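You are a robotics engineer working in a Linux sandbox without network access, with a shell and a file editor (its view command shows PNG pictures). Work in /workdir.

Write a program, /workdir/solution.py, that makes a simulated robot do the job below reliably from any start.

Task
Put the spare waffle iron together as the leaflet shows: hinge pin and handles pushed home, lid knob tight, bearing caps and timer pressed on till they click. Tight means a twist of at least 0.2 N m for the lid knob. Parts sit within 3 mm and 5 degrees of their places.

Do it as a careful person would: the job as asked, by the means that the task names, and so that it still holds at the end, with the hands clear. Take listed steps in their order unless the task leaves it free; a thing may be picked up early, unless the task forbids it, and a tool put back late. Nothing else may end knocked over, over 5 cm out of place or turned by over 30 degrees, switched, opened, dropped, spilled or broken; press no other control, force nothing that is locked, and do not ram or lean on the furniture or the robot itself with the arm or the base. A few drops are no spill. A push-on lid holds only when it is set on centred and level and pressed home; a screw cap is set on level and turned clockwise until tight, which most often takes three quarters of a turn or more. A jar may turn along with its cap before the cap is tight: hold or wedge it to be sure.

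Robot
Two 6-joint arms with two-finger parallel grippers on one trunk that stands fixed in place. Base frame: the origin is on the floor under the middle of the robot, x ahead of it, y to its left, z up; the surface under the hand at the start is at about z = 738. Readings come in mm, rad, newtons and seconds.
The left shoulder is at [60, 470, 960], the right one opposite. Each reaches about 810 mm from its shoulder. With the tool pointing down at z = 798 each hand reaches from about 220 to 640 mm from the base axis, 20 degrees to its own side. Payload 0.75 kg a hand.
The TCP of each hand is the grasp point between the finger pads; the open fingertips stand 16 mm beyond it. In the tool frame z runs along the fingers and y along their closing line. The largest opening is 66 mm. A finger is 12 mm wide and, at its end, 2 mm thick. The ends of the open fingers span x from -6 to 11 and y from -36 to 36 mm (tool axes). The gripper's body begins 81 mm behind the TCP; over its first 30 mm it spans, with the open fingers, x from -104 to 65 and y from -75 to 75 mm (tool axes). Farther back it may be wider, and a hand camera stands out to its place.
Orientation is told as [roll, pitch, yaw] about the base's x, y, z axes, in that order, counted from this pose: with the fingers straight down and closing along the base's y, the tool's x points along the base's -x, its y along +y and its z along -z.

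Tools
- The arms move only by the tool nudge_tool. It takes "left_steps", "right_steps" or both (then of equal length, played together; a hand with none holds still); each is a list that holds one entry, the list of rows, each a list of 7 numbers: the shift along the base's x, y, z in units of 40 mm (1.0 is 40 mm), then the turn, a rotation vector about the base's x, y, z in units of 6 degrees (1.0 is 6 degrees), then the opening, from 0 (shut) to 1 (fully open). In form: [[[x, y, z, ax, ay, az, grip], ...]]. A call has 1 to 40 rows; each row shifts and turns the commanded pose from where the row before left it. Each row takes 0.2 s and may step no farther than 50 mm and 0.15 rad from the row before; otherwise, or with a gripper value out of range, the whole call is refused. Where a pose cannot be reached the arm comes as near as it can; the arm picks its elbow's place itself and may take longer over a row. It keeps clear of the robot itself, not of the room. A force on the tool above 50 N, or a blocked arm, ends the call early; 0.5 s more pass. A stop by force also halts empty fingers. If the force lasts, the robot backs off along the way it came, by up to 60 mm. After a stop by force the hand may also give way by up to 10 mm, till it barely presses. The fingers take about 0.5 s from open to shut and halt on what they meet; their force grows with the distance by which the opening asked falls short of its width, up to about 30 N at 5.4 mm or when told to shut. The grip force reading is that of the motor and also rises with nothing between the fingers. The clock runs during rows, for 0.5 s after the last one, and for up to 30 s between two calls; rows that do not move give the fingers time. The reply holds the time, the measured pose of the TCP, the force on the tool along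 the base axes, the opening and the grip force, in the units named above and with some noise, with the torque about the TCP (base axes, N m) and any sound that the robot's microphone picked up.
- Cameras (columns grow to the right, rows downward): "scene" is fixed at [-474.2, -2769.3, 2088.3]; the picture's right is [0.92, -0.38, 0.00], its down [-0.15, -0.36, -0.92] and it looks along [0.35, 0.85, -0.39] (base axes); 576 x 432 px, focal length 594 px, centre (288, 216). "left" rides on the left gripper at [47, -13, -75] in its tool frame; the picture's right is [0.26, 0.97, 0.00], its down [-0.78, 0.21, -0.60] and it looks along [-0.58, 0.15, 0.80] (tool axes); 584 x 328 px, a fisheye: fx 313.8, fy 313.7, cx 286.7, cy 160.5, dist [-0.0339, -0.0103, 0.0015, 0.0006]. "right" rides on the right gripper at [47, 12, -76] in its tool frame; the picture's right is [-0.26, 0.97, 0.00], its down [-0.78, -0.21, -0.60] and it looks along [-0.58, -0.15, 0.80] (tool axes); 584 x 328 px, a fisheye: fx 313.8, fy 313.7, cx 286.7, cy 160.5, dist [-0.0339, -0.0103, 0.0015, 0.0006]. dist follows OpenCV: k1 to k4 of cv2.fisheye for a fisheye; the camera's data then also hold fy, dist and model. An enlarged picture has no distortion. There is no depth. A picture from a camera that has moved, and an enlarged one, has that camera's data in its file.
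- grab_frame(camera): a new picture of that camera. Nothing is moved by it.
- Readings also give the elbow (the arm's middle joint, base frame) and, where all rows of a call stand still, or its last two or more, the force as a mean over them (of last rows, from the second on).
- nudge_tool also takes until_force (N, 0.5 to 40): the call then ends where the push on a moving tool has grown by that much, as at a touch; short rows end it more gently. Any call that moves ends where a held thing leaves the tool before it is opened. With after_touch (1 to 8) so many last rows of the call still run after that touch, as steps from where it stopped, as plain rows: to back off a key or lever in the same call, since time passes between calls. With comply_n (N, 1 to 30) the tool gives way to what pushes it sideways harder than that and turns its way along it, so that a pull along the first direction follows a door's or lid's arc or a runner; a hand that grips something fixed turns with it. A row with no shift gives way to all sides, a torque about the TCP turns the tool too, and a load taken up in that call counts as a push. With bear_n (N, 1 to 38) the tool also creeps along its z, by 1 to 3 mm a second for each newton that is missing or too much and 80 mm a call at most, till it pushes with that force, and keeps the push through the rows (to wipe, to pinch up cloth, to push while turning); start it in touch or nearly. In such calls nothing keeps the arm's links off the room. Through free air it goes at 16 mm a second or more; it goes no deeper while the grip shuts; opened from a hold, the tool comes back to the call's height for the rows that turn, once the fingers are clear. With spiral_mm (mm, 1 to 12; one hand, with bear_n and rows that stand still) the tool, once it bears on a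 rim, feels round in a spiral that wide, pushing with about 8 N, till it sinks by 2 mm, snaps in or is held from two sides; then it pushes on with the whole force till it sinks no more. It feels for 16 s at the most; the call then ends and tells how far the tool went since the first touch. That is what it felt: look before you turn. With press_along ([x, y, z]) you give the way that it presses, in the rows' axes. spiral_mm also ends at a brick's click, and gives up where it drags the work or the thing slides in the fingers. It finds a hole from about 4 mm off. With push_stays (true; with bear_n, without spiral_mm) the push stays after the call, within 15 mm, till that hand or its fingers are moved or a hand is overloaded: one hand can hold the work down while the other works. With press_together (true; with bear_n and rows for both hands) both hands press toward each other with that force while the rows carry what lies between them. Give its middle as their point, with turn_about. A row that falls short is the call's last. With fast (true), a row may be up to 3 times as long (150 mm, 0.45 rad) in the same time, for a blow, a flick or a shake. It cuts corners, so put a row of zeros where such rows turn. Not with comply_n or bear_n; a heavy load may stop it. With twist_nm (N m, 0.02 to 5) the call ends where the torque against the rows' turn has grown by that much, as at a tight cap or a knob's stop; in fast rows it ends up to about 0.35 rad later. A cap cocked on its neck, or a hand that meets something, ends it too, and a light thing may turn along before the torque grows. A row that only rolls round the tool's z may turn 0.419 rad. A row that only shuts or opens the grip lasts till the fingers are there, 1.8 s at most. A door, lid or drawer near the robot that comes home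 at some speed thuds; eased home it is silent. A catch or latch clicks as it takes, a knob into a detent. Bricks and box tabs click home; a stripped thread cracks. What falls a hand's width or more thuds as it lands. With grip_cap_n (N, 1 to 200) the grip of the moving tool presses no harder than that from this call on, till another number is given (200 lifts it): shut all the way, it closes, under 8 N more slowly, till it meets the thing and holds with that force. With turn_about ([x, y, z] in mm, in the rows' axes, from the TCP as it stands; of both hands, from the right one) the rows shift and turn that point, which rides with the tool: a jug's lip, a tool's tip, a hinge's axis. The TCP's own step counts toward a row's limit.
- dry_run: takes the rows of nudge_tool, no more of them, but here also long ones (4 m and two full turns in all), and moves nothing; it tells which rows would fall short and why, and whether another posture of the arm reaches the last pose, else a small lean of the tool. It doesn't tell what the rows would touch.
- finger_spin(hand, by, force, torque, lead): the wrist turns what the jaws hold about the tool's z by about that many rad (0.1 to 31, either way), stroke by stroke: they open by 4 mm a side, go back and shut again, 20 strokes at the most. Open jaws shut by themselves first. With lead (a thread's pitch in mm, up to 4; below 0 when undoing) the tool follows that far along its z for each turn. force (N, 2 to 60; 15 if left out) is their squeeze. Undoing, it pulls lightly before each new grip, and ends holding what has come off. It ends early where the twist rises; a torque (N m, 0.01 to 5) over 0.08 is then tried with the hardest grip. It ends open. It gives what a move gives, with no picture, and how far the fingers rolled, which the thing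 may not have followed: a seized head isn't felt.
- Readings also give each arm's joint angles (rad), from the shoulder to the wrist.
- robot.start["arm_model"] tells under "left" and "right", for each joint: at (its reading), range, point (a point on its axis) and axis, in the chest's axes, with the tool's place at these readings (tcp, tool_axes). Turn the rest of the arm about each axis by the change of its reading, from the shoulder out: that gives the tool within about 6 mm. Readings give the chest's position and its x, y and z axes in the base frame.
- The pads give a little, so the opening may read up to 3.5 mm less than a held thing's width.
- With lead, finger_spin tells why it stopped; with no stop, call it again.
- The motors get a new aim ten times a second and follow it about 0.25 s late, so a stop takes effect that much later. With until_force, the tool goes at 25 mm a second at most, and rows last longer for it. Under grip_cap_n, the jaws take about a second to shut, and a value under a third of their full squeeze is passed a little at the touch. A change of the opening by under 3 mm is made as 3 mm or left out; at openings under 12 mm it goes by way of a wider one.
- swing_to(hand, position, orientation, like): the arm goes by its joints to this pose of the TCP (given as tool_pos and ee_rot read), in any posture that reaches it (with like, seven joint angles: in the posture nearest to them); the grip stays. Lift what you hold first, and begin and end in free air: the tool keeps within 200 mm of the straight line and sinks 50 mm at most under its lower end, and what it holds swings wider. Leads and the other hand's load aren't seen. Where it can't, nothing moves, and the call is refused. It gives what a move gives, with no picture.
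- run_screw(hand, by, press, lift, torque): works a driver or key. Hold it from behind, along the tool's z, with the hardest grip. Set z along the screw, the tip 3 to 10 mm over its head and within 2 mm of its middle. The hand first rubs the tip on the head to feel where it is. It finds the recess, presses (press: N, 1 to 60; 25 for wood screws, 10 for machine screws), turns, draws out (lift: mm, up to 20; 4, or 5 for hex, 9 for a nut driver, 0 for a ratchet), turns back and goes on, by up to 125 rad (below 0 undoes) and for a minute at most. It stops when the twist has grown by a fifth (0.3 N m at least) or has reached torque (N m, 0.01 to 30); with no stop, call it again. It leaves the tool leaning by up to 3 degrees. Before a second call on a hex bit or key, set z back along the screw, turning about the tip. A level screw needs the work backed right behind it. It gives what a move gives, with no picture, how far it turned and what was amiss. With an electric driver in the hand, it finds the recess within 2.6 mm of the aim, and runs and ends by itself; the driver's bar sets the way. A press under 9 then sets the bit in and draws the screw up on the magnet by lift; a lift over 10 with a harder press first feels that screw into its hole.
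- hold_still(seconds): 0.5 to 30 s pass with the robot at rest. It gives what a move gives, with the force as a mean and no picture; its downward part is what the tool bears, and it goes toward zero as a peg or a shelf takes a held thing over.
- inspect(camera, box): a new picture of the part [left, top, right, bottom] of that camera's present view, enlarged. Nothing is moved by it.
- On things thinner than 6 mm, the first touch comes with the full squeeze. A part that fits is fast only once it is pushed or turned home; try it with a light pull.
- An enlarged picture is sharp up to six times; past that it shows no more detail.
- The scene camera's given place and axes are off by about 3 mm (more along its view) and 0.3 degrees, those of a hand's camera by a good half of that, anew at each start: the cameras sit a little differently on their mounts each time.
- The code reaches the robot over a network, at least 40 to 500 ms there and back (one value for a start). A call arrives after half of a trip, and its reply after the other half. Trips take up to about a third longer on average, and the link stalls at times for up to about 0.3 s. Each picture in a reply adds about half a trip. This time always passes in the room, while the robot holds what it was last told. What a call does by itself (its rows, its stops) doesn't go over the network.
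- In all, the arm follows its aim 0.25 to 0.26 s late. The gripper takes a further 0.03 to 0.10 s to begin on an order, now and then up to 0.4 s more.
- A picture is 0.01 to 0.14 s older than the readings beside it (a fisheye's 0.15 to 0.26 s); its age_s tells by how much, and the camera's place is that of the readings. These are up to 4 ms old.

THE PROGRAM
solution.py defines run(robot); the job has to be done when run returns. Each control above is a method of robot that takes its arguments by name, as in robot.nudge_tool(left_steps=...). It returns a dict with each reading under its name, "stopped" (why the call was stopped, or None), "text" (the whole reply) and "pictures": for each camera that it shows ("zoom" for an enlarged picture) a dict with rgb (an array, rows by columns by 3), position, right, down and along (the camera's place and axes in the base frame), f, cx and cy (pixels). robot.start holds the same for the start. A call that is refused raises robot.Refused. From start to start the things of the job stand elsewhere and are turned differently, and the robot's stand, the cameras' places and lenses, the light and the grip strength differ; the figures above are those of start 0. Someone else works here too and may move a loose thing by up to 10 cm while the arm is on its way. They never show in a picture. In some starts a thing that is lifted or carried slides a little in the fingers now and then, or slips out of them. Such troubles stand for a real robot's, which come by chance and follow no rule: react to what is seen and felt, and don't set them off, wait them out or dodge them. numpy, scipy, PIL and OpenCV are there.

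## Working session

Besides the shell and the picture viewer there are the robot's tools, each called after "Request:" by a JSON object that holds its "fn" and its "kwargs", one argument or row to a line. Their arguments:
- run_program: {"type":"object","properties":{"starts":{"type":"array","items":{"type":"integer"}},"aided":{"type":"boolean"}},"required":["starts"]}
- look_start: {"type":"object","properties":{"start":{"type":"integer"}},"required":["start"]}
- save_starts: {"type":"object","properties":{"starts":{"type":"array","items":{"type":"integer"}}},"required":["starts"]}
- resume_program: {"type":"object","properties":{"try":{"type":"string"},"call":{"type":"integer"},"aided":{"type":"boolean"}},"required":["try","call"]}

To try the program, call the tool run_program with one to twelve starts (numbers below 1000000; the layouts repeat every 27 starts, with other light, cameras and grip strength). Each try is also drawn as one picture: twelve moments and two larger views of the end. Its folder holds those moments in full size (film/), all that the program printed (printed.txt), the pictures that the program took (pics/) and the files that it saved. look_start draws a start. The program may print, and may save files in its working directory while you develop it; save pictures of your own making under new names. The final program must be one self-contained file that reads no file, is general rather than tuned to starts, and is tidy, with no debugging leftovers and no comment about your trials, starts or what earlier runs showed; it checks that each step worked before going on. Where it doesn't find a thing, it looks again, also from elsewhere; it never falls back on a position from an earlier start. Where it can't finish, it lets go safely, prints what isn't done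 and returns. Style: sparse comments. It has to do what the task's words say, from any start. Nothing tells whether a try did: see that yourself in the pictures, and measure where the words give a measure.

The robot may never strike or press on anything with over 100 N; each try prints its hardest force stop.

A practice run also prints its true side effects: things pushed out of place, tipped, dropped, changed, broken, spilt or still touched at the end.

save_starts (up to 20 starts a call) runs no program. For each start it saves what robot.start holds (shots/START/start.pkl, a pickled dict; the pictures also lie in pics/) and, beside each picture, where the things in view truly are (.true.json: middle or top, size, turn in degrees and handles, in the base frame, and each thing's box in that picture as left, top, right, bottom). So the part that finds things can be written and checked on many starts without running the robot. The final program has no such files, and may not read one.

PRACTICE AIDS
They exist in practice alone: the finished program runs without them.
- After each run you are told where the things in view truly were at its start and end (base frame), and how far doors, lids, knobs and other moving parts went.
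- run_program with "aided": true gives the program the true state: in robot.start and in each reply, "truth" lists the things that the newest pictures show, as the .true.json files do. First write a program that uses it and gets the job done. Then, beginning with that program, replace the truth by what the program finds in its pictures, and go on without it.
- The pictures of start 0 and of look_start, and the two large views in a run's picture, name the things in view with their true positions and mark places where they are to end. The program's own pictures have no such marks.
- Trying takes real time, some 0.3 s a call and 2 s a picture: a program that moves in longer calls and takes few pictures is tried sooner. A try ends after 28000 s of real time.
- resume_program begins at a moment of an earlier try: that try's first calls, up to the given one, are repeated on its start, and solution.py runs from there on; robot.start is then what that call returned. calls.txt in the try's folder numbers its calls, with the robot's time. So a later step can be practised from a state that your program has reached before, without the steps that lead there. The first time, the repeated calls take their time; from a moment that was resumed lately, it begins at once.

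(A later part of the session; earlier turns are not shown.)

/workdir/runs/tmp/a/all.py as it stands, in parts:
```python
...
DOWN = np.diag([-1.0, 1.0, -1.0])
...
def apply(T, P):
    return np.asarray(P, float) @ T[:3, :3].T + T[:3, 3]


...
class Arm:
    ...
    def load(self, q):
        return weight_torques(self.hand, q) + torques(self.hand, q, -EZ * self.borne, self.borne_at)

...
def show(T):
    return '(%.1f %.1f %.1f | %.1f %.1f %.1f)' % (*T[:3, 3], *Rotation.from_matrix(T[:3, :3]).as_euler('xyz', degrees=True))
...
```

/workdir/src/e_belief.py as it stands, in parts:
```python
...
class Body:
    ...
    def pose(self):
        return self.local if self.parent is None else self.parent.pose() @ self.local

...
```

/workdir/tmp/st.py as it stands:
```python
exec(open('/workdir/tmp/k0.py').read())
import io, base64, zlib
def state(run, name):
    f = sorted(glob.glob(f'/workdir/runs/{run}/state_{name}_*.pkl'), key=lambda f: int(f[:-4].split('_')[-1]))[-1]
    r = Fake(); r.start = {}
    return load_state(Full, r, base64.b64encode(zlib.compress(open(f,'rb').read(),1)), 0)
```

```bash
cd /workdir; cat > tmp/c6.py <<'EOF'
exec(open('/workdir/tmp/st.py').read())
import sys
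for run,a,b in (('068_start1029',789,797),('068_start1052',874,881)):
    w=state(run,'s9')
    print(run,'lid',show(w.lid.pose()),'low',apply(w.axes,(*w.low,0)).round(),'high',apply(w.axes,(*w.high,0)).round())
    for m in pickle.load(open(f'/workdir/runs/{run}/moves.pkl','rb')):
        if a<=m['n']<=b and m['hand']=='right': print(m['n'],show(w.right.pose(m['q'])@pose(R=DOWN)),m['q'].round(2))
EOF
python tmp/c6.py; sed -n 790,796p runs/068_start1029/calls.txt; sed -n 874,880p runs/068_start1052/calls.txt;  grep "!! call \(79[3-9]\)" runs/068_start1029/out.txt | cut -c1-150; awk '/attempt done=9 lid/{f=1} f' runs/068_start1052/out.txt | grep "!! call\|TROUBLE\|GOOD\|LOST" | head -14 | cut -c1-190; sed -n '/def travel/,/def glide/p;/def route/,/def travel/p' src/h_world.py
```

```text
068_start1029 lid (397.1 -570.5 746.9 | 0.0 -0.0 -91.3) low [295. 433.   0.] high [ 857. -818.    0.]
789 (398.1 -628.6 799.0 | -0.1 0.2 -1.4) [-0.46  0.38  2.    0.01  0.79 -0.41]
790 (396.0 -627.8 824.8 | 0.1 1.0 -1.3) [-0.46  0.32  1.98  0.01  0.88 -0.4 ]
795 (306.4 -179.0 1090.5 | -1.7 9.2 56.7) [ 0.87  0.17  1.25 -0.03  1.9  -0.1 ]
797 (198.7 -354.6 1148.6 | -2.0 10.5 13.3) [ 0.61 -0.44  1.71  0.06  2.08  0.42]
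068_start1052 lid (389.3 -554.1 742.2 | 0.0 0.0 -89.0) low [316. 381.   0.] high [ 825. -884.    0.]
874 (392.3 -613.1 794.7 | 0.4 -0.0 0.8) [-0.45  0.38  2.04  0.17  0.72 -0.45]
875 (393.6 -612.8 827.6 | 0.3 -0.4 0.1) [-0.45  0.3   2.02  0.17  0.81 -0.44]
879 (279.5 -251.3 1045.8 | -8.8 -3.9 69.8) [ 0.8  -0.26  1.9   0.04  1.36 -0.37]
881 (293.3 -537.2 1143.4 | -1.8 10.5 -13.4) [-0.31 -0.22  1.54  0.12  1.99 -0.07]
790 1489.4 s nudge_tool
791 1489.6 s grab_frame
792 1495.5 s nudge_tool
793 1506.7 s nudge_tool
794 1507.7 s swing_to
795 1511.2 s nudge_tool
796 1511.4 s grab_frame
874 1842.2 s nudge_tool
875 1844.8 s nudge_tool
876 1845.2 s grab_frame
877 1850.3 s nudge_tool
878 1851.7 s swing_to
879 1858.0 s nudge_tool
880 1858.4 s grab_frame
   !! call 793 nudge_tool {'stopped': 'stopped in row 40 (right hand): the held thing left the tool; the commanded pose is now the measured one'}
   !! call 794 swing_to {'heard': 'thud, thud'}
   !! call 877 nudge_tool {'stopped': 'stopped in row 5 (right hand): the held thing left the tool; the commanded pose is now the measured one'}
TROUBLE c877 Trouble('the lid slipped out') | <lambda> do_step fit_lid install line_up make_way travel send send
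LOST c877 lid
      try v882 lid           r0.79 GOOD m0.65 n155 s 0.8 tint 1.00 sh[0.73 1.   0.72 0.47] f[0.62 0.62 0.71 0.86] at [ 389. -575.]  true lid 10 mm -1 deg
LOST c912 lid
TROUBLE c912 Trouble('the lid is not where it was') | <lambda> do_step fit_lid install fetch take take reach_for sight
      try v918 lid           r0.93 GOOD m0.78 n173 s 1.0 tint 1.00 sh[0.6  0.54 0.94 0.7 ] f[0.73 0.74 0.82 0.87] at [ 366. -400.]  true lid 7 mm -1 deg
   !! call 931 nudge_tool {'heard': 'thud'}
LOST c946 lid
TROUBLE c946 Trouble('the lid is not where it was') | <lambda> do_step fit_lid install fetch take take reach_for sight
      try v1166 lid           r0.57 GOOD m0.53 n141 s 3.7 tint 1.00 sh[0.5  0.49 0.96 1.  ] f[0.41 0.48 0.6  0.63] at [280.  16.]  true bearing cap 126 mm 179 deg
LOST c1169 lid
TROUBLE c1169 Trouble('the lid is not where it was') | <lambda> do_step fit_lid install fetch take take reach_for sight
      try v1260 lid           r0.62 GOOD m0.52 n145 s 6.0 tint 1.00 sh[1.   0.75 0.81 0.83] f[0.42 0.38 0.7  0.8 ] at [282. -23.]  true bearing cap 131 mm 179 deg
    def route(self, arm, q, room):
        """Legs of a way to q: up, across by the joints and down, with a step aside where that is needed."""
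        load, step = self.load_of(arm), 34.0 if arm.held is None else 24.0
        width, dice, heights = max(arm.width, 66 * arm.grip), self.belief.dice, (0, 50, 110, 180, 260)
        ends = [(arm.pose(e)[:3, 3], min(room.clearance(e, width, load), 26) - 2) for e in (arm.q, q)]
        bows = (0, 70, 140) if arm.held and np.linalg.norm(ends[0][0] - ends[1][0]) > 250 else (0,)
        ways = [(-back * arm.pose()[:3, 2], a, bow, 0 * EZ, b) for back in (0, 35)
                for a, b in sorted(((a, b) for a in heights for b in heights), key=sum) for bow in bows]
        ways += [(vec(*dice.randn(2), 0) * (50 + k / 2), dice.choice(heights), dice.choice(bows),
                  vec(*dice.randn(2), 0) * 70 * (k % 3 == 2), dice.choice(heights)) for k in range(240)]
        best, strength = (-99, None), max(STRENGTH, arm.effort(arm.q, arm.borne))
        for aside, up, bow, beside, down in ways:
            rise, fall = self.climb(arm, arm.q, aside, up, 0.7 * step), self.climb(arm, q, beside, down, 0.7 * step)
            if rise is None or fall is None:
                continue
            fall = sum(fall, [q])[::-1]
            legs = rise + [self.cross(arm, rise[-1][-1] if rise else arm.q, fall[0], bow, step), fall[1:]]
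            if legs[-2] is None:
                continue
            path = sum(legs, [])
            worst = min([0] + [10 * (strength - arm.effort(p, arm.borne))
                               for before, p in zip([arm.q] + path, path) if arm.borne and p[1] < before[1]])
            for p in path[2::4] + path[::4] + path[1::2]:
                if worst < best[0]:
                    break
                need = min([26] + [c + 0.18 * np.linalg.norm(arm.pose(p)[:3, 3] - at) for at, c in ends])
                worst = min(worst, (room.clearance(p, width, load) - need) / (2 + 0.45 * max(need, 0)))
            if worst > best[0]:
                best = worst, legs
            if best[0] > -0.25 * any(aside) - 0.01:
                break
        return best[1] if best[0] > -1 - 0.3 * self.tries else None

    def travel(self, arm, T):
    def travel(self, arm, T):
        q = arm.joints(T)
        legs = None if q is None else self.route(arm, q, Room(self, arm))
        if legs is None:
            raise Trouble(f"no free way for the {arm.hand} hand")
        arm.watched = None
        rows = sum((arm.rows(leg) + arm.still(2) for leg in legs if leg), [])
        if not self.send({arm: rows}) or arm.force[2] > 18 or gap(arm.pose(), T)[0] > 50:
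            arm.lose_track()
            self.get_in_step(arm)
            raise Trouble(f"the {arm.hand} hand was stopped on its way")
        arm.learn()

    def rest(self, arm):
        T = pose((280, 480 * SIDE[arm.hand], 1030), DOWN)
        if arm.touching is None and gap(arm.pose(), T)[0] > 40:
            self.travel(arm, T)

    def viewpoints(self, arm, target, distance, steepness, pixel=(290, 115)):
        """Reachable tool poses that show the target from the given steepness, the handiest first."""
        ray = arm.eye.local[:3, :3] @ arm.lens.T[:3, :3].T @ arm.lens.rays(pixel)
        side = unit(np.cross(ray, EX))
        M = np.array([ray, side, np.cross(ray, side)])
        outward, found = np.arctan2(*(target - shoulder(arm.hand))[1::-1]), []
        for elevation in steepness:
            for bearing in outward + np.arange(-90, 91, 15) * DEG:
                for roll in (0, -0.5, 0.5):
                    R = rz(bearing) @ ry(elevation * DEG) @ rx(roll) @ M
                    T = pose(target - R @ (ray * distance + arm.eye.local[:3, 3]), R)
                    q = arm.joints(T, 0.12)
                    if q is not None and from_platform(np.linspace(target, target - R @ ray * distance, 20)).min() > 30:
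                        found.append((abs(q[3]) + 0.5 * abs(q[5]) + 0.015 * abs(elevation - steepness[0]), T))
        return [T for _, T in sorted(found, key=lambda f: f[0])]

    def go_to_any(self, arm, poses):
        room = Room(self, arm)
        for T in poses:
            if room.clearance(arm.joints(T), 66, self.load_of(arm)) > 25:
                try:
                    self.travel(arm, T)
                    return True
                except Trouble:
                    pass
        return False

    def picture(self, arm, at=None, size=None):
        """A view of the hand's camera; if a point is given, enlarged to so many mm around it."""
        limit, half = vec(*arm.lens.rgb.shape[1::-1]), np.inf
        if at is not None:
            P = apply(inv(arm.eye.pose()), at)
            half = max(size / 2 * arm.lens.f[0] / np.linalg.norm(P), 45)
        if half > 0.7 * limit[1]:
            pic = self.robot.grab_frame(camera=arm.hand)["pictures"][arm.hand]
        else:
            half = min(half, limit[1] / 2)
            middle = np.clip(arm.lens.pixels(P), half, limit - half)
            box = np.r_[middle - half, middle + half].astype(int).tolist()
            pic = self.robot.inspect(camera=arm.hand, box=box)["pictures"]["zoom"]
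        view = View(pic)
        view.arm = arm
        arm.mask(view)
        return view

    def pictures(self, arms, at, size):
        """Views of a point by those hands that have it before their cameras."""
        for arm in arms:
            P = apply(inv(arm.eye.pose()), at)
            off = np.abs(arm.lens.pixels(P) - arm.lens.c) - 0.3 * size * arm.lens.f[0] / np.linalg.norm(P)
            if np.all(off < arm.lens.c) and np.linalg.norm(P) < 700:
                yield self.picture(arm, at, size)

    def in_the_way(self, view, part):
        back, other = inv(view.arm.eye.pose()), self.other(view.arm)
        sight = unit(apply(back, part.centre()))
        near = [(p.shape, back @ p.pose()) for p in self.parts if p is not part and np.linalg.norm(
            np.cross(sight, apply(back, p.centre()))) < p.shape.size + part.shape.size]
        return near + [(hand_shape(other.width), back @ other.pose())]

    def expect(self, view, part):
        C, _, S = self.belief.relative(view.arm.eye, part)
        return Fit(view, part.shape, C, S, self.in_the_way(view, part))

    def measure(self, view, part, least=0.41):
        """Fits a part to a view and takes that in; None if the view does not show enough of it."""
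        fit = self.expect(view, part)
        if fit.trace().weight.sum() < 14:
            return None
        fit = fit.best(self.belief.dice)
        good = bool(fit.shown > 12 and fit.match - 0.006 * fit.strain > least and fit.strain < 35)
        if good:
            self.belief.take(view.arm.eye, part, fit)
        self.record(view, part, fit, good)
        return good

    def record(self, view, part, fit, good):
        pass

    def search(self, view, parts, loosen, leeways=(3, 8)):
        """Measures parts; if none of them fits, again with the leeway that loosen gives."""
        results = [self.measure(view, p) for p in parts]
        if any(results) or all(r is None for r in results):
            return any(results)
        kept = self.belief.P.copy()
        for much in leeways:
            loosen(much)
            if any([self.measure(view, p, 0.46 + 0.004 * much) for p in parts]):
                return True
        self.belief.P = kept
        return False

    def unsettle(self, much=1.0):
        """A touch may have shifted the work, and its parts within their play."""
        play = {FRAME: spread(1, 1, 0.02, 0.01, 0.01, 0.4) * much ** 2, HOUSING: spread(0.5, 0.1, 0.1, 0.2, 0.03, 0.03),
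                LID: seen_from(pose((-116, 0, 10)), spread(0.3, 0.3, 0.1, 0.1, 0.05, 0.5))}
        for part in self.parts:
            if part.fitted:
                part.loosen(play.get(part.kind, spread(0.2, 0.2, 0.1, 0.2, 0.2, 0.3)))

    def measure_work(self, view, but=None, leeways=(3, 8)):
        """Measures what is built so far, beginning with the parts that show most."""
        shown = {p: self.expect(view, p).trace(2000).weight.sum() for p in self.parts if p.fitted and p is not but}
        built = sorted((p for p in shown if shown[p] >= 14), key=lambda p: -shown[p])
        seen = self.search(view, built[:2], self.unsettle, leeways)
        return any([self.measure(view, p) for p in built[2:]]) or seen

    def lose(self, part):
        self.parts.remove(part)
        self.lost.append(part)
        self.dropped += [part.kind] * (part.parent is not self.table)
        part.fitted = False
        return Trouble(f"the {part.kind.name} is not where it was")

    def calibrate_mount(self, arm):
        for width in (40, 66):
            self.set_grip(arm, width)
            view = self.picture(arm, arm.pose()[:3, 3], 95)
            view.free = view.rgb.max(2) > 0
            C, _, S = self.belief.relative(arm.eye, arm.fingers)
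            fit = Fit(view, finger_edges(arm.width), C, S).best(self.belief.dice)
            if fit.match > 0.45:
                self.belief.take(arm.eye, arm.fingers, fit)
            self.record(view, arm.fingers, fit, fit.match > 0.45)
```

```bash
cd /workdir; awk '/TROUBLE c877/{f=1} f' runs/068_start1052/out.txt | grep -v " frame \| housing \| drip pan \| bearing \| eared grid \| timer \| handle \| hinge pin \| bossed grid " | awk '{print} /TROUBLE c946/{exit}' | cut -c1-170; ls runs/068_start1052/v09[0-4]*.jpg runs/068_start1052/v08[89]*.jpg | sed 's/.*v0//;s/.jpg//' | tr '\n' ' '
```

```text
TROUBLE c877 Trouble('the lid slipped out') | <lambda> do_step fit_lid install line_up make_way travel send send
LOST c877 lid
=== look right [ 393. -619.  765.] turn 0 c880 cpu 177 ['lid']
    v882 r lid knob      ok  m0.86 n 31 s 0.0 d(-0.1 -0.0 -0.0 | -0.0 0.0 0.0) err [ -5.27 -10.2   -0.57] 0.0
      try v882 lid           r0.79 GOOD m0.65 n155 s 0.8 tint 1.00 sh[0.73 1.   0.72 0.47] f[0.62 0.62 0.71 0.86] at [ 389. -575.]  true lid 10 mm -1 deg
      try v882 lid           r0.40 no   m0.50 n154 s 0.6 tint 1.00 sh[1.   1.   0.5  0.52] f[0.52 0.51 0.3  0.26] at [ 388. -572.]  true lid 8 mm 180 deg
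    v882 r lid           ok  m0.65 n155 s 0.8 d(2.6 1.5 0.9 | 3.8 -2.2 -1.3) err [-5.56 -7.71  1.2 ] -0.7
=== look right [ 378. -635.  769.] turn 0 c882 cpu 178 []
    v884 r lid knob      ok  m0.85 n 33 s 0.3 d(-0.1 -0.0 -0.1 | -0.0 0.0 -0.0) err [ -5.3  -10.2   -0.57] -0.0
    v884 r lid           ok  m0.68 n165 s 2.9 d(0.5 -0.3 2.2 | 0.6 -0.4 -0.2) err [-5.72 -8.    2.49] -0.9
    v889 r lid           ok  m0.89 n 36 s 4.2 d(-0.4 0.6 -1.8 | 0.1 1.3 0.3) err [-5.22 -7.79  1.02] -0.5
      adv c893 r F0.0 left -0.7 off (-1.8 1.0 -0.7 | 0.3 0.4 -0.1) w52.1 f[-4.  6.  4.] dq[ 0.1  0.8 -0.1  0.3 -0.3 -0.2]
   held w35.1 (-0.4 -0.4 -1.4 | -0.8 -0.9 0.4)
      adv c900 r F0.0 left 4.2 off (-0.8 -0.2 4.2 | 0.1 0.0 -0.1) w35.1 f[2. 0. 2.] dq[ 0.2  0.8  0.2 -0.2 -0.1 -0.1]
      adv c901 r F0.0 left 2.0 off (-1.5 -0.4 2.0 | 0.1 0.3 -0.0) w35.1 f[-9. -1.  7.] dq[ 0.2  1.1 -0.3 -0.2 -0.5  0.1]
      adv c902 r F0.0 left 1.8 off (-1.2 -0.3 1.8 | 0.1 0.2 0.2) w35.1 f[-15.  -0.  10.] dq[ 0.3  1.2 -0.5 -0.2 -0.5  0.6]
      adv c903 r F2.0 left 1.9 off (-0.9 0.0 1.9 | 0.1 0.2 0.3) w35.1 f[-8. -1. 12.] dq[ 0.2  1.4 -0.4 -0.3 -0.4  0.6]
      adv c904 r F4.7 left 1.8 off (-0.6 0.1 1.8 | 0.0 0.2 0.3) w35.1 f[-12.   0.  16.] dq[ 0.2  1.6 -0.2 -0.2 -0.5  0.5]
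      adv c905 r F6.0 left 1.7 off (-0.4 0.1 1.7 | 0.0 0.2 0.3) w35.1 f[-6. -1. 16.] dq[ 0.2  1.7 -0.  -0.2 -0.5  0.5]
    v910 r lid           BAD m0.09 n 70 s 2.1 d(0.2 0.9 -0.2 | 0.1 -0.1 -0.1) err [  19.6  -181.22    1.01] -70.5
    v910 r lid knob      ok  m0.76 n 62 s 3.3 d(-0.6 -0.4 0.3 | -0.0 -0.0 0.2) err [ -5.43 -10.24  -0.55] -0.0
== take lid right c910 r 358 tilt 5 slant 0
    v912 r lid           BAD m0.16 n340 s 7.3 d(5.0 -2.4 -0.6 | -0.2 -0.6 0.6) err [  19.58 -181.25    1.03] -70.5
    v912 r lid           BAD m0.16 n335 s 5.5 d(12.2 -4.5 -0.8 | 0.8 0.1 7.5) err [  19.58 -181.25    1.03] -70.5
    v912 r lid           BAD m0.17 n338 s 4.5 d(5.7 0.3 -1.2 | -0.9 0.0 4.7) err [  19.58 -181.25    1.03] -70.5
LOST c912 lid
TROUBLE c912 Trouble('the lid is not where it was') | <lambda> do_step fit_lid install fetch take take reach_for sight
=== look right [ 378. -636.  767.] turn 0 c914 cpu 183 ['lid']
    v916 r lid knob      ok  m0.86 n 31 s 0.1 d(-0.0 -0.1 -0.0 | -0.0 0.0 0.0) err [ -5.44 -10.27  -0.52] -0.0
=== look right [ 400. -560.  742.] turn 0 c916 cpu 185 ['lid']
    v918 r lid knob      ok  m0.85 n 34 s 1.2 d(-0.2 -0.3 -0.1 | -0.0 0.0 -0.0) err [ -5.5  -10.26  -0.51] -0.0
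      try v918 lid           r0.93 GOOD m0.78 n173 s 1.0 tint 1.00 sh[0.6  0.54 0.94 0.7 ] f[0.73 0.74 0.82 0.87] at [ 366. -400.]  true lid 7 mm -1 deg
      try v918 lid           r0.62 no   m0.60 n177 s 1.1 tint 1.00 sh[0.72 0.88 0.19 0.3 ] f[0.61 0.57 0.83 0.56] at [ 366. -400.]  true lid 7 mm -176 deg
    v918 r lid           ok  m0.78 n173 s 1.0 d(-2.1 -0.6 3.2 | 4.5 -1.3 -0.5) err [-3.89 -5.87  3.48] -0.9
=== look right [ 419. -431.  770.] turn 0 c918 cpu 185 []
    v920 r lid knob      ok  m0.85 n 31 s 0.1 d(0.0 -0.1 0.0 | -0.0 0.0 -0.0) err [ -5.53 -10.25  -0.51] 0.0
    v920 r lid           ok  m0.70 n163 s 9.4 d(-0.4 0.5 0.7 | -1.6 0.1 -0.3) err [-4.1  -5.75  3.65] -1.1
    v923 r lid           ok  m0.89 n 81 s 3.1 d(-0.4 0.7 -0.6 | -0.1 0.5 -0.1) err [-4.18 -5.57  3.16] -1.0
    v923 r lid knob      ok  m0.76 n 65 s 2.3 d(-0.4 -0.3 0.3 | -0.0 -0.0 0.3) err [ -5.59 -10.27  -0.47] 0.0
      adv c927 r F0.0 left 0.5 off (0.2 -1.2 0.5 | -0.1 0.0 -0.3) w52.1 f[-7.  1.  3.] dq[ 0.1  0.8  0.   0.2 -0.3  0. ]
   held w35.1 (1.4 -0.2 0.0 | -1.0 -0.9 0.3)
   !! call 931 nudge_tool {'heard': 'thud'}
      adv c934 r F0.0 left 3.8 off (-0.5 0.0 3.8 | -0.3 -0.2 -0.2) w35.1 f[ 1. -1.  3.] dq[-0.1  0.9  0.2  0.3  0.3 -0.6]
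      adv c935 r F0.0 left 1.6 off (-0.0 0.3 1.6 | -0.1 -0.1 0.2) w35.1 f[-7.  7.  8.] dq[-0.   1.2 -0.2  0.2 -0.2 -0.2]
      adv c936 r F0.0 left 1.6 off (0.1 0.2 1.6 | -0.1 -0.1 0.2) w35.1 f[-8.  7.  8.] dq[-0.1  1.2 -0.1  0.1 -0.2  0.1]
      adv c937 r F2.0 left 1.6 off (0.3 0.1 1.6 | -0.1 -0.2 0.4) w35.1 f[-3.  3. 11.] dq[-0.1  1.3  0.1 -0.  -0.2  0.4]
      adv c938 r F4.7 left 1.4 off (0.4 -0.0 1.4 | -0.1 -0.3 0.5) w35.1 f[-4.  4. 12.] dq[-0.1  1.6  0.1 -0.2 -0.   0.5]
      adv c939 r F6.0 left 1.3 off (0.4 -0.1 1.3 | 0.0 -0.1 0.3) w35.1 f[-6.  5. 15.] dq[-0.1  1.6  0.4 -0.2 -0.4  0.3]
== take lid right c944 r 354 tilt 13 slant 0
    v946 r lid           BAD m0.13 n359 s 2.5 d(-2.0 -0.9 0.3 | 0.1 0.4 2.7) err [665.16  66.73 756.04] 150.0
    v946 r lid           BAD m0.14 n280 s11.9 d(-10.4 -14.0 2.5 | -0.2 -0.5 -16.7) err [665.16  66.73 756.04] 150.0
    v946 r lid           BAD m0.15 n348 s 6.0 d(-2.9 -46.1 3.4 | -0.2 -0.5 -8.6) err [665.16  66.73 756.04] 150.0
LOST c946 lid
TROUBLE c946 Trouble('the lid is not where it was') | <lambda> do_step fit_lid install fetch take take reach_for sight
880 882 884 889 896 898 910 912 914 916 918 920 923 930 932 944 946 949 
```

```bash
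cd /workdir && grep -n "" runs/068_start1052/out.txt | awk -F: '$0 ~ /c88[0-9]|c89[0-9]|c9[0-4][0-9]/' | head -5; wc -l runs/068_start1052/out.txt; wc -l src/*.py
```

```text
1065:=== look right [ 393. -619.  765.] turn 0 c880 cpu 177 ['lid']
1079:=== look right [ 378. -635.  769.] turn 0 c882 cpu 178 []
1089:== take timer right c887 r 442 tilt 0 slant 0
1092:      adv c893 r F0.0 left -0.7 off (-1.8 1.0 -0.7 | 0.3 0.4 -0.1) w52.1 f[-4.  6.  4.] dq[ 0.1  0.8 -0.1  0.3 -0.3 -0.2]
1098:      adv c900 r F0.0 left 4.2 off (-0.8 -0.2 4.2 | 0.1 0.0 -0.1) w35.1 f[2. 0. 2.] dq[ 0.2  0.8  0.2 -0.2 -0.1 -0.1]
3173 runs/068_start1052/out.txt
   229 src/a_core.py
   186 src/b_shape.py
   119 src/c_edge.py
   173 src/d_parts.py
    62 src/dev_kin.py
   179 src/dev_log.py
    82 src/dev_min.py
   171 src/e_belief.py
   230 src/f_arm.py
   153 src/g_find.py
   364 src/h_world.py
   377 src/i_survey.py
   371 src/j_hands.py
   333 src/k_table.py
   280 src/l_fit.py
   270 src/l_pair.py
   430 src/m_job.py
  4009 total
```

```bash
cd /workdir && cat src/m_job.py
```

```text
# ---------------------------------------------------------------- the leaflet's steps

ORDER = (PAN, BLOCK, BLOCK, HOUSING, CAP, CAP, HANDLE, EARED, BOSSED, LID, PIN, KNOB, TIMER, HANDLE)
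ROLL, TIGHT, TIGHT_AT_LEAST = 2.6, 0.5, 0.36
CAP_PRESSES = presses_on((0, 0, 36.2), EY, 26) + presses_on((0, 0, 36.2), EX, 16)
TIMER_PRESSES = presses_on((0, 0, 19.5), EX, 30)
PIN_PLAY = seen_from(pose(10 * EZ), spread(0.5, 2.0, 0.6, 1.5, 8, 1.0))


class Job(Pair):
    done = 0

    def steps(self):
        frame, housing, lid = self.frame, self.housing, self.lid
        handle = lambda base, z: Seat(HANDLE, base, flat(221, 0, z), 66, -EX, (-37, 0, 10))
        return [(self.fit_pan, Seat(PAN, frame, flat(0, 0, 17.8), 5)),
                *[(self.fit_block, Seat(BLOCK, frame, flat(x, 0, 92), 12)) for x in (-150, 150)],
                (self.fit_housing, Seat(HOUSING, frame, flat(1, 0, 106), 12)),
                *[(self.fit_clip, Seat(CAP, frame, flat(x, 0, 104), 28, short=4)) for x in (-150, 150)],
                (self.fit_handle, handle(housing, 10)),
                (self.fit_eared, Seat(EARED, housing, flat(0, 0, 4), 22, short=7)),
                (self.fit_bossed, Seat(BOSSED, housing, flat(0, 0, 23), 6)),
                (self.fit_lid, Seat(LID, housing, flat(0, 0, 30), 15, mouth=(-116, 0, -8))),
                (self.fit_pin, Seat(PIN, housing, flat(-116, -13, 30), 60, EY, (0, 45, 10))),
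                (self.fit_knob, Seat(KNOB, lid, flat(0, 0, 35), 15.6, short=5)),
                (self.fit_clip, Seat(TIMER, lid, flat(57.75, 0, 36), 11, short=4.3)),
                (self.fit_handle, handle(lid, 12))]

    def plug_in(self, seat, arms, grips=None):
        self.install(seat, arms, lambda arm: self.enter(arm, seat) and self.slide_in(arm, seat), grips)

    def lay_on(self, seat, arms, within):
        def go_in(arm):
            self.advance(arm, lambda: seat.tool(), -EZ, 5.0, 2.0, step=3.0)
            self.true_up(arm, seat, within)
            return seat.out() < 4
        self.install(seat, arms, go_in)

    def insist(self, seat, *limits):
        if not self.sits(seat, *limits):
            seat.part.fitted = False
            raise Trouble(f"the {seat.kind.name} does not sit in its place")

    def fit_pan(self, seat):
        """The pan may come to lie on the fence, so it is measured afresh from above, where all of its rim shows."""
        self.rest(self.left)
        self.lay_on(seat, [self.right], 1.2)
        self.look_over(self.right, seat.part)
        seat.part.put(seat.base, seat.local, spread(4, 4, 0.2, 0.1, 0.1, 2))
        view = self.picture(self.right, seat.part.centre(), PAN.field)
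        if not (self.measure_work(view, seat.part) and self.measure(view, seat.part)):
            raise self.lose(seat.part)
        seat.part.loosen(spread(0.7, 0.7, 1.5, 0.7, 0.7, 0.3))
        self.review(seat)
        self.insist(seat, 1.5, 2.5 + 0.15 * self.tries, 1.8)

    def fit_block(self, seat):
        self.plug_in(seat, self.arms[::-1])
        self.insist(seat, 2.5)

    def fit_housing(self, seat):
        if not seat.part.fitted:
            self.stage_housing(seat)
            self.bring_by_both(seat, self.left)
            self.release_by_both(seat.part, seat.base, seat.local)
        self.review(seat)
        self.insist(seat, 2.5)

    def fit_clip(self, seat):
        clicks = self.clicks
        self.plug_in(seat, self.arms[::-1])
        self.insist(seat, seat.short + 2.8)
        self.press(self.arms, seat, CAP_PRESSES if seat.kind is CAP else TIMER_PRESSES, 38.0)
        if self.clicks == clicks:
            self.review(seat)
            self.insist(seat, 4, 2.5, 5)
            if not (self.tries and self.holds_fast(seat)):
                raise Trouble(f"the {seat.kind.name} has not clicked")

    def push_home(self, seat, face):
        for _ in range(2):
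            if seat.out() > 1.0:
                self.poke(self.right, seat, face)
        if not self.sits(seat, 1.8, 4, 45):
            raise Trouble(f"the {seat.kind.name} is not home")

    def fit_handle(self, seat):
        go_in = lambda arm: self.enter(arm, seat) and (self.slide_in(arm, seat, 2) or seat.out() < 25)
        self.install(seat, [self.right], go_in, [g for g in every_grip(HANDLE) if g.T[0, 0] > 0])
        self.push_home(seat, vec(37, 0, 12))

    def fit_eared(self, seat):
        """Both hands bring the grid into the housing; then the right one sways its ears into the notches."""
        part, arm = seat.part, self.right
        if not part.fitted:
            self.stage_eared(seat)
            self.bring_by_both(seat, arm)
            self.leave(self.left)
            try:
                self.sway_in(arm, seat)
            finally:
                self.release_by_both(part, seat.base, seat.local)
        self.review(seat)
        self.insist(seat, 2.0, 2.8, 1.8)

    def sway_in(self, arm, seat):
        part, held = seat.part, inv(seat.part.local)
        ear = apply(held, PAD)
        arm.borne /= 2
        for k in range(4):
            self.advance(arm, lambda: seat.pose() @ held, -EZ, 4.0, 2.0, step=3.0)
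            self.study(arm, seat, 1.5)
            self.report(seat)
            if seat.holds(1.8, 4, 1.8):
                return self.true_up(arm, seat, 1.3)
            self.play(arm, [seat.pose(-1) @ pose(ear + 2.5 * np.sin(a / 3) * EX, rz((1.5 + k) * DEG * np.sin(a)))
                            @ pose(-ear) @ held for a in np.arange(1, 37) * np.pi / 6], -2 * EZ)

    def reach_across(self, arm, seat):
        """The arm cannot raise the grid so far out: it lifts it near the shoulder, then goes only outward and down."""
        part, bearing = seat.part, lambda v: np.arctan2(v[1], v[0])
        grips = [Grip(26 * EZ, -u, rot(u * lean * DEG) @ -EZ, 22, abs(lean - 30 + 3 * self.tries) / 15, play=10)
                 for u in around(15) for lean in (20, 30, 40, 50)]
        self.rest(self.other(arm))
        self.take(arm, part, self.handiest([arm], part, grips)[1])
        outward = -arm.inward(seat.pose())
        seat.local = seat.local @ flat(0, 0, 0, bearing(outward) - bearing(seat.tool()[:3, 2]))

        def at(short, out, tip):
            edge, tipped = seat.pose(6)[:3, 3] - 87 * outward, rot(tip * np.cross(outward, EZ))
            return pose(edge + out * EZ - short * outward, tipped) @ shifted(seat.tool(), -edge)

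        down = lambda tip: shifted(at(2, 0, tip), apply(at(2, 0, 0), PAD) - apply(at(2, 0, tip), PAD))
        bent = lambda T: arm.joints(T) is not None and arm.joints(T)[2] > 0.8
        tip = next((a for a in np.arange(0, 31, 2) * DEG if bent(at(14, 45, a)) and bent(down(a))), None)
        near = next((T for T in (at(short, 65, 0) for short in range(14, 300, 10))
                     if bent(T) and arm.effort(arm.joints(T), arm.borne) < EASE - 0.3), None)
        if tip is None or near is None:
            raise Trouble(f"the {arm.hand} hand does not reach")
        self.travel(arm, near)
        self.glide(arm, at(14, 45, tip), 12)
        arm.touching = seat.base
        try:
            self.watch(self.other(arm), seat.spot())
            self.study(arm, seat, 1.0)
        finally:
            self.glide(arm, at(4, 8, tip), 4)
            self.advance(arm, lambda: at(3, 0, tip), -EZ, 3.0, step=3.0)
            self.advance(arm, lambda: down(tip), unit((down(tip) - at(2, 9, tip))[:3, 3]), 6.0, 2.0, step=3.0)
            self.release(arm, seat)

    def nudge(self, arm, seat, within):
        """Slides a part that lies loose on its seat to the middle of it."""
        part = seat.part
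        _, grip = self.handiest([arm], part, every_grip(part.kind))
        self.reach_for(arm, part, grip)
        self.grasp(arm, part, grip)
        part.fitted, arm.borne, arm.borne_at = False, part.kind.weight, PAD
        try:
            self.watch(self.other(arm), seat.spot())
            self.true_up(arm, seat, within)
        finally:
            self.release(arm, seat)

    def fit_bossed(self, seat):
        if seat.part.parent is self.table and seat.part.centre()[1] > 0:
            self.reach_across(self.left, seat)
        else:
            self.lay_on(seat, [self.right], 1.0)
        for within in (1.0, 1.6):
            if not seat.holds(1.8, within, 2.5):
                self.nudge(self.right, seat, 0.9)
        self.insist(seat, 1.8, 2.5, 2.5)

    def fit_lid(self, seat):
        """The lid goes over the grid's stud first, then its knuckle is swayed in between the lugs."""
        x, y = apply(inv(self.housing.pose()), self.of_kind(BOSSED)[0].pose()[:3, 3])[:2]
        stud = Seat(LID, self.housing, flat(x, y, 30, y / 116), 25, mouth=seat.mouth, short=19, over=55)
        stud.part = self.lid

        def go_in(arm):
            if not self.enter(arm, stud):
                return False
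            self.play(arm, [stud.pose(19 - k / 4) @ flat(0, 0, 0, 2.5 * DEG * np.sin(k * np.pi / 4))
                            @ inv(self.lid.local) for k in range(1, 37)])
            self.study(arm, seat, 2.0)
            self.report(seat)
            if apply(inv(seat.pose()) @ self.lid.pose(), (-116, 0, 0))[2] > 15:
                return False
            self.advance(arm, lambda: seat.tool(), -EZ, 6.0, 2.0, step=3.0)
            self.true_up(arm, seat, 0.9, (58, 0, 0))
            return seat.out() < 3
        self.install(stud, [self.right], go_in)
        self.report(seat)
        self.insist(seat, 2.0, 4.0, 3)

    def fit_pin(self, seat):
        self.plug_in(seat, [self.right], [g for g in every_grip(PIN) if g.T[1, 0] < 0])
        self.push_home(seat, vec(0, -45, 10))

    def pin_roll(self, seat):
        """The pin rolls freely in its bore; measures how far its square head is from level."""
        pin = seat.part
        self.look_over(self.right, pin)
        self.unsettle()
        view = self.picture(self.right, pin.centre(), PIN.field)
        self.measure_work(view, pin)

        def try_roll(angle):
            pin.put(seat.base, seat.local @ pose(10 * EZ, ry(angle)) @ pose(-10 * EZ), PIN_PLAY)
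            return self.expect(view, pin).best(self.belief.dice).worth()

        try_roll(max(np.arange(-40, 41, 10) * DEG, key=try_roll))
        self.review(seat)
        return wrap(rotvec((inv(seat.pose()) @ pin.pose())[:3, :3])[1], np.pi / 2)

    def level_pin(self, seat):
        """Two fingertips lay the head level; a head that stands on edge is first stroked down at one side."""
        for k in range(7):
            roll = self.pin_roll(seat)
            if abs(roll) > (2.5 + 0.15 * k) * DEG:
                seat.part.put(seat.base, seat.local, spread(0.3, 0.3, 0.3, 0.3, 0.3, 0.3))
                self.press([self.right], seat, presses_on((0, -31, 20), EX, 6) if abs(roll) < 25 * DEG
                           else presses_on((np.sign(roll) * 3.8, -34, 6), EX, 30), 2.0)
            elif seat.out() > 1.3 + 0.1 * k:
                self.poke(self.right, seat, vec(0, -45, 10))
            else:
                return
        raise Trouble("the hinge pin does not lie home and level")

    def roll(self, arm, q, start, end, step=0.14, **how):
        """Turns the wrist alone; the other joints stay at q."""
        angles = np.linspace(start, end, int(abs(end - start) / step) + 2)[1:]
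        return self.send({arm: arm.rows([np.r_[q[:5], a] for a in angles]) + arm.still(2)}, **how)

    def stroke(self, arm, seat, sense):
        """Grips the knob and turns it once as far as the wrist goes; True if it has become tight."""
        self.set_grip(arm, 44)
        self.roll(arm, arm.q, arm.q[5], -sense * ROLL)
        axis = lambda: apply(seat.pose(), (0, 0, 14)) + seat.aside()
        self.settle(arm, lambda: pose(axis() + PAD[2] * EZ, rz(yaw_of(arm.pose() @ pose(R=DOWN))) @ DOWN), 0.7, 3)
        q = arm.q
        self.set_grip(arm, 0)
        if arm.width < 22:
            raise Trouble("the fingers missed the lid knob")
        if self.roll(arm, q, q[5], sense * ROLL, **({"twist_nm": 0.25} if sense > 0 else {})):
            return False
        twists = [0.0]
        for aim in np.arange(arm.q[5], min(arm.q[5] + 0.8, ROLL + 0.35), 3 * DEG):
            self.roll(arm, q, aim, aim + 3 * DEG, 0.03)
            twists.append(abs(self.reply[arm.hand + "_moment"][2]))
            if min(twists[-2:]) > TIGHT:
                break
        self.roll(arm, q, arm.q[5], arm.q[5])
        return np.mean(twists[-3:]) > TIGHT_AT_LEAST

    def turn_knob(self, seat, senses):
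        """Makes strokes till the knob is tight; False if they run out first."""
        arm, knob, tight = self.right, seat.part, False
        _, grip = self.handiest([arm], knob, spin_grips())
        self.reach_for(arm, knob, grip)
        self.watch(self.left, knob.centre())
        for sense in senses:
            tight = self.stroke(arm, seat, sense)
            self.unsettle(0.5)
            knob.loosen(spread(0.5, 0.5, 1.5, 1, 1, 0.1))
            for view in self.pictures([self.left], knob.centre(), 200):
                self.measure_work(view)
            self.report(seat)
            if tight:
                break
        self.draw_back(arm, 46)
        self.review(seat)
        return tight

    def fit_knob(self, seat):
        if not seat.part.fitted:
            stud = apply(inv(self.lid.pose()), self.of_kind(BOSSED)[0].pose()[:3, 3])
            seat.local = flat(*np.clip(stud[:2], -0.8, 0.8), 35)
            self.plug_in(seat, [self.right], spin_grips())
            self.insist(seat, 9)
        if not self.turn_knob(seat, [1] * 9):
            raise Trouble("the lid knob does not get tight")
        if not seat.holds(2.0):
            self.turn_knob(seat, [-1] * 3)
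            raise Trouble("the lid knob binds before it is down")

    def centre_lid(self, seat, handle):
        """The lid can swing a little on its pin; its handle is brought over the middle of the frame."""
        arm, lid, stem = self.right, self.lid, vec(165, 0, 22)
        astray = lambda: apply(inv(self.frame.pose()), handle.centre())[1]
        for within in (1.0, 1.2, 1.5, 2.0, 2.5):
            _, grip = self.handiest([arm], lid, grips_at(stem, EY, 14.2, play=9))
            self.make_way(arm, lid.pose() @ grip.T @ pose(-55 * EZ))
            self.unsettle()
            for view in self.pictures(self.arms[::-1], apply(lid.pose(), stem), 300):
                self.measure_work(view)
            self.report(seat)
            if abs(astray()) < within:
                return
            square = lid.local @ flat(-60, 0, 0, -astray() / 281) @ flat(60, 0, 0)
            self.reach_for(arm, lid, grip)
            self.set_grip(arm, 0)
            aside = apply(inv(self.housing.pose() @ square @ grip.T) @ arm.pose(), PAD)[1] * arm.pose()[:3, 1]
            goal = shifted(arm.pose(), -aside)
            self.advance(arm, lambda: goal, -unit(aside), 3.0, near=0.2, step=1.5)
            self.relax(arm)
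            lid.put(self.housing, square, spread(0.7, 1.0, 0.3, 0.2, 0.2, 0.5))
            self.draw_back(arm, grip.opening)
        if not self.sits(seat, 2.0, 2.5, 1.5):
            raise Trouble("the lid does not lie square on the housing")

    def free_hands(self):
        for arm in self.arms:
            part = arm.held
            if part is not None and not arm.has_hold():
                arm.held, arm.borne = None, 0.0
                part.put(self.table, self.laid_like(part, UPRIGHT), np.zeros((6, 6)))
                self.lose(part)
                self.dropped.append(part.kind)
            if arm.held is None and arm.touching is not None:
                self.relax(arm)
                self.draw_back(arm, arm.width + 16)
        for arm in self.arms:
            if arm.held is not None:
                self.put_back(arm)
            arm.grip = 1.0

    def attempt(self, action, most):
        for self.tries in range(most):
            try:
                if self.tries:
                    self.free_hands()
                if self.tries and self.frame.fitted:
                    self.find_work()
                if self.lost:
                    self.survey()
                return action()
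            except Exception as trouble:
                self.troubled(trouble)
                if self.tries == most - 1 or isinstance(trouble, Missing):
                    raise
                print(f"Trying again: {trouble}.")

    def troubled(self, trouble):
        pass

    def do_step(self, step, seat):
        if seat.part is None or not seat.part.fitted:
            hand = min(SIDE, key=lambda hand: outreach(hand, seat.pose()))
            loose = [p for p in self.of_kind(seat.kind) if not p.fitted]
            seat.part = min(loose, key=lambda p: outreach(hand, p.pose()))
        part = seat.part
        if self.tries and part.kind in (PAN, BOSSED, LID) and part.parent is self.table:
            self.clear_spot(self.way_in(part))
        if self.tries in (2, 4) and part.kind in LARGE and part.parent is self.table and min(
                outreach(hand, part.pose()) for hand in SIDE) > 700:
            self.draw_nearer(part)
        if self.tries in (2, 4) and part.kind in SMALL and part.parent is self.table:
            self.find_anew(part)
        try:
            step(seat)
        except Trouble:
            arm, off = part.parent, (part.pose() - seat.pose())[:3, 3]
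            at_seat = np.linalg.norm(off[:2]) < (25 if seat.local_way[2] else seat.depth - 10) and off[2] < 90
            if arm in self.arms and not arm.has_hold() and at_seat:
                self.release(arm, seat)
            raise

    def recheck(self, step, seat):
        """Does a step again if its part has worked loose since."""
        if seat.part.fitted:
            self.look_over(min(self.arms, key=lambda arm: outreach(arm.hand, seat.pose())), seat.part)
            seat.part.loosen(spread(*0.3 + 1.5 * np.abs(seat.local_way), 1, 1, 1))
            self.review(seat)
        if not (seat.part.fitted and seat.holds(1.3, 3, 4)):
            self.do_step(step, seat)

    def recheck_pin(self, seat):
        if not seat.part.fitted:
            self.do_step(self.fit_pin, seat)
        self.level_pin(seat)

    def assemble(self, steps):
        self.frame.fitted = True
        for step, seat in steps:
            self.attempt(lambda: self.do_step(step, seat), 6)
            self.done += 1

    def check_over(self, steps):
        for step, seat in steps:
            if seat.kind is HANDLE or self.pops and seat.kind in (CAP, TIMER):
                self.attempt(lambda: self.recheck(step, seat), 3)
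        last = {seat.kind: seat for _, seat in steps}
        self.attempt(lambda: self.centre_lid(last[LID], last[HANDLE].part), 3)
        self.attempt(lambda: self.recheck_pin(last[PIN]), 2)

    def work(self):
        for arm in self.arms:
            self.rest(arm)
        for arm in self.arms[::-1]:
            self.calibrate_mount(arm)
            self.get_bearings(arm)
            self.rest(arm)
        self.survey()
        self.plan_table()
        self.attempt(self.prepare, 8)
        steps = self.steps()
        self.assemble(steps)
        self.check_over(steps)

    def stand_back(self):
        for action in (self.free_hands, self.free_hands, lambda: self.rest(self.left), lambda: self.rest(self.right)):
            try:
                action()
            except Exception as trouble:
                print(f"While clearing the hands: {trouble}.")


def run(robot):
    job = Job(robot)
    try:
        job.work()
        print("The waffle iron is assembled.")
    except Exception as trouble:
        print(f"Stopped: {trouble}. Not done: {', '.join(k.name for k in ORDER[job.done:]) or 'the last check'}.")
    finally:
        job.stand_back()
```

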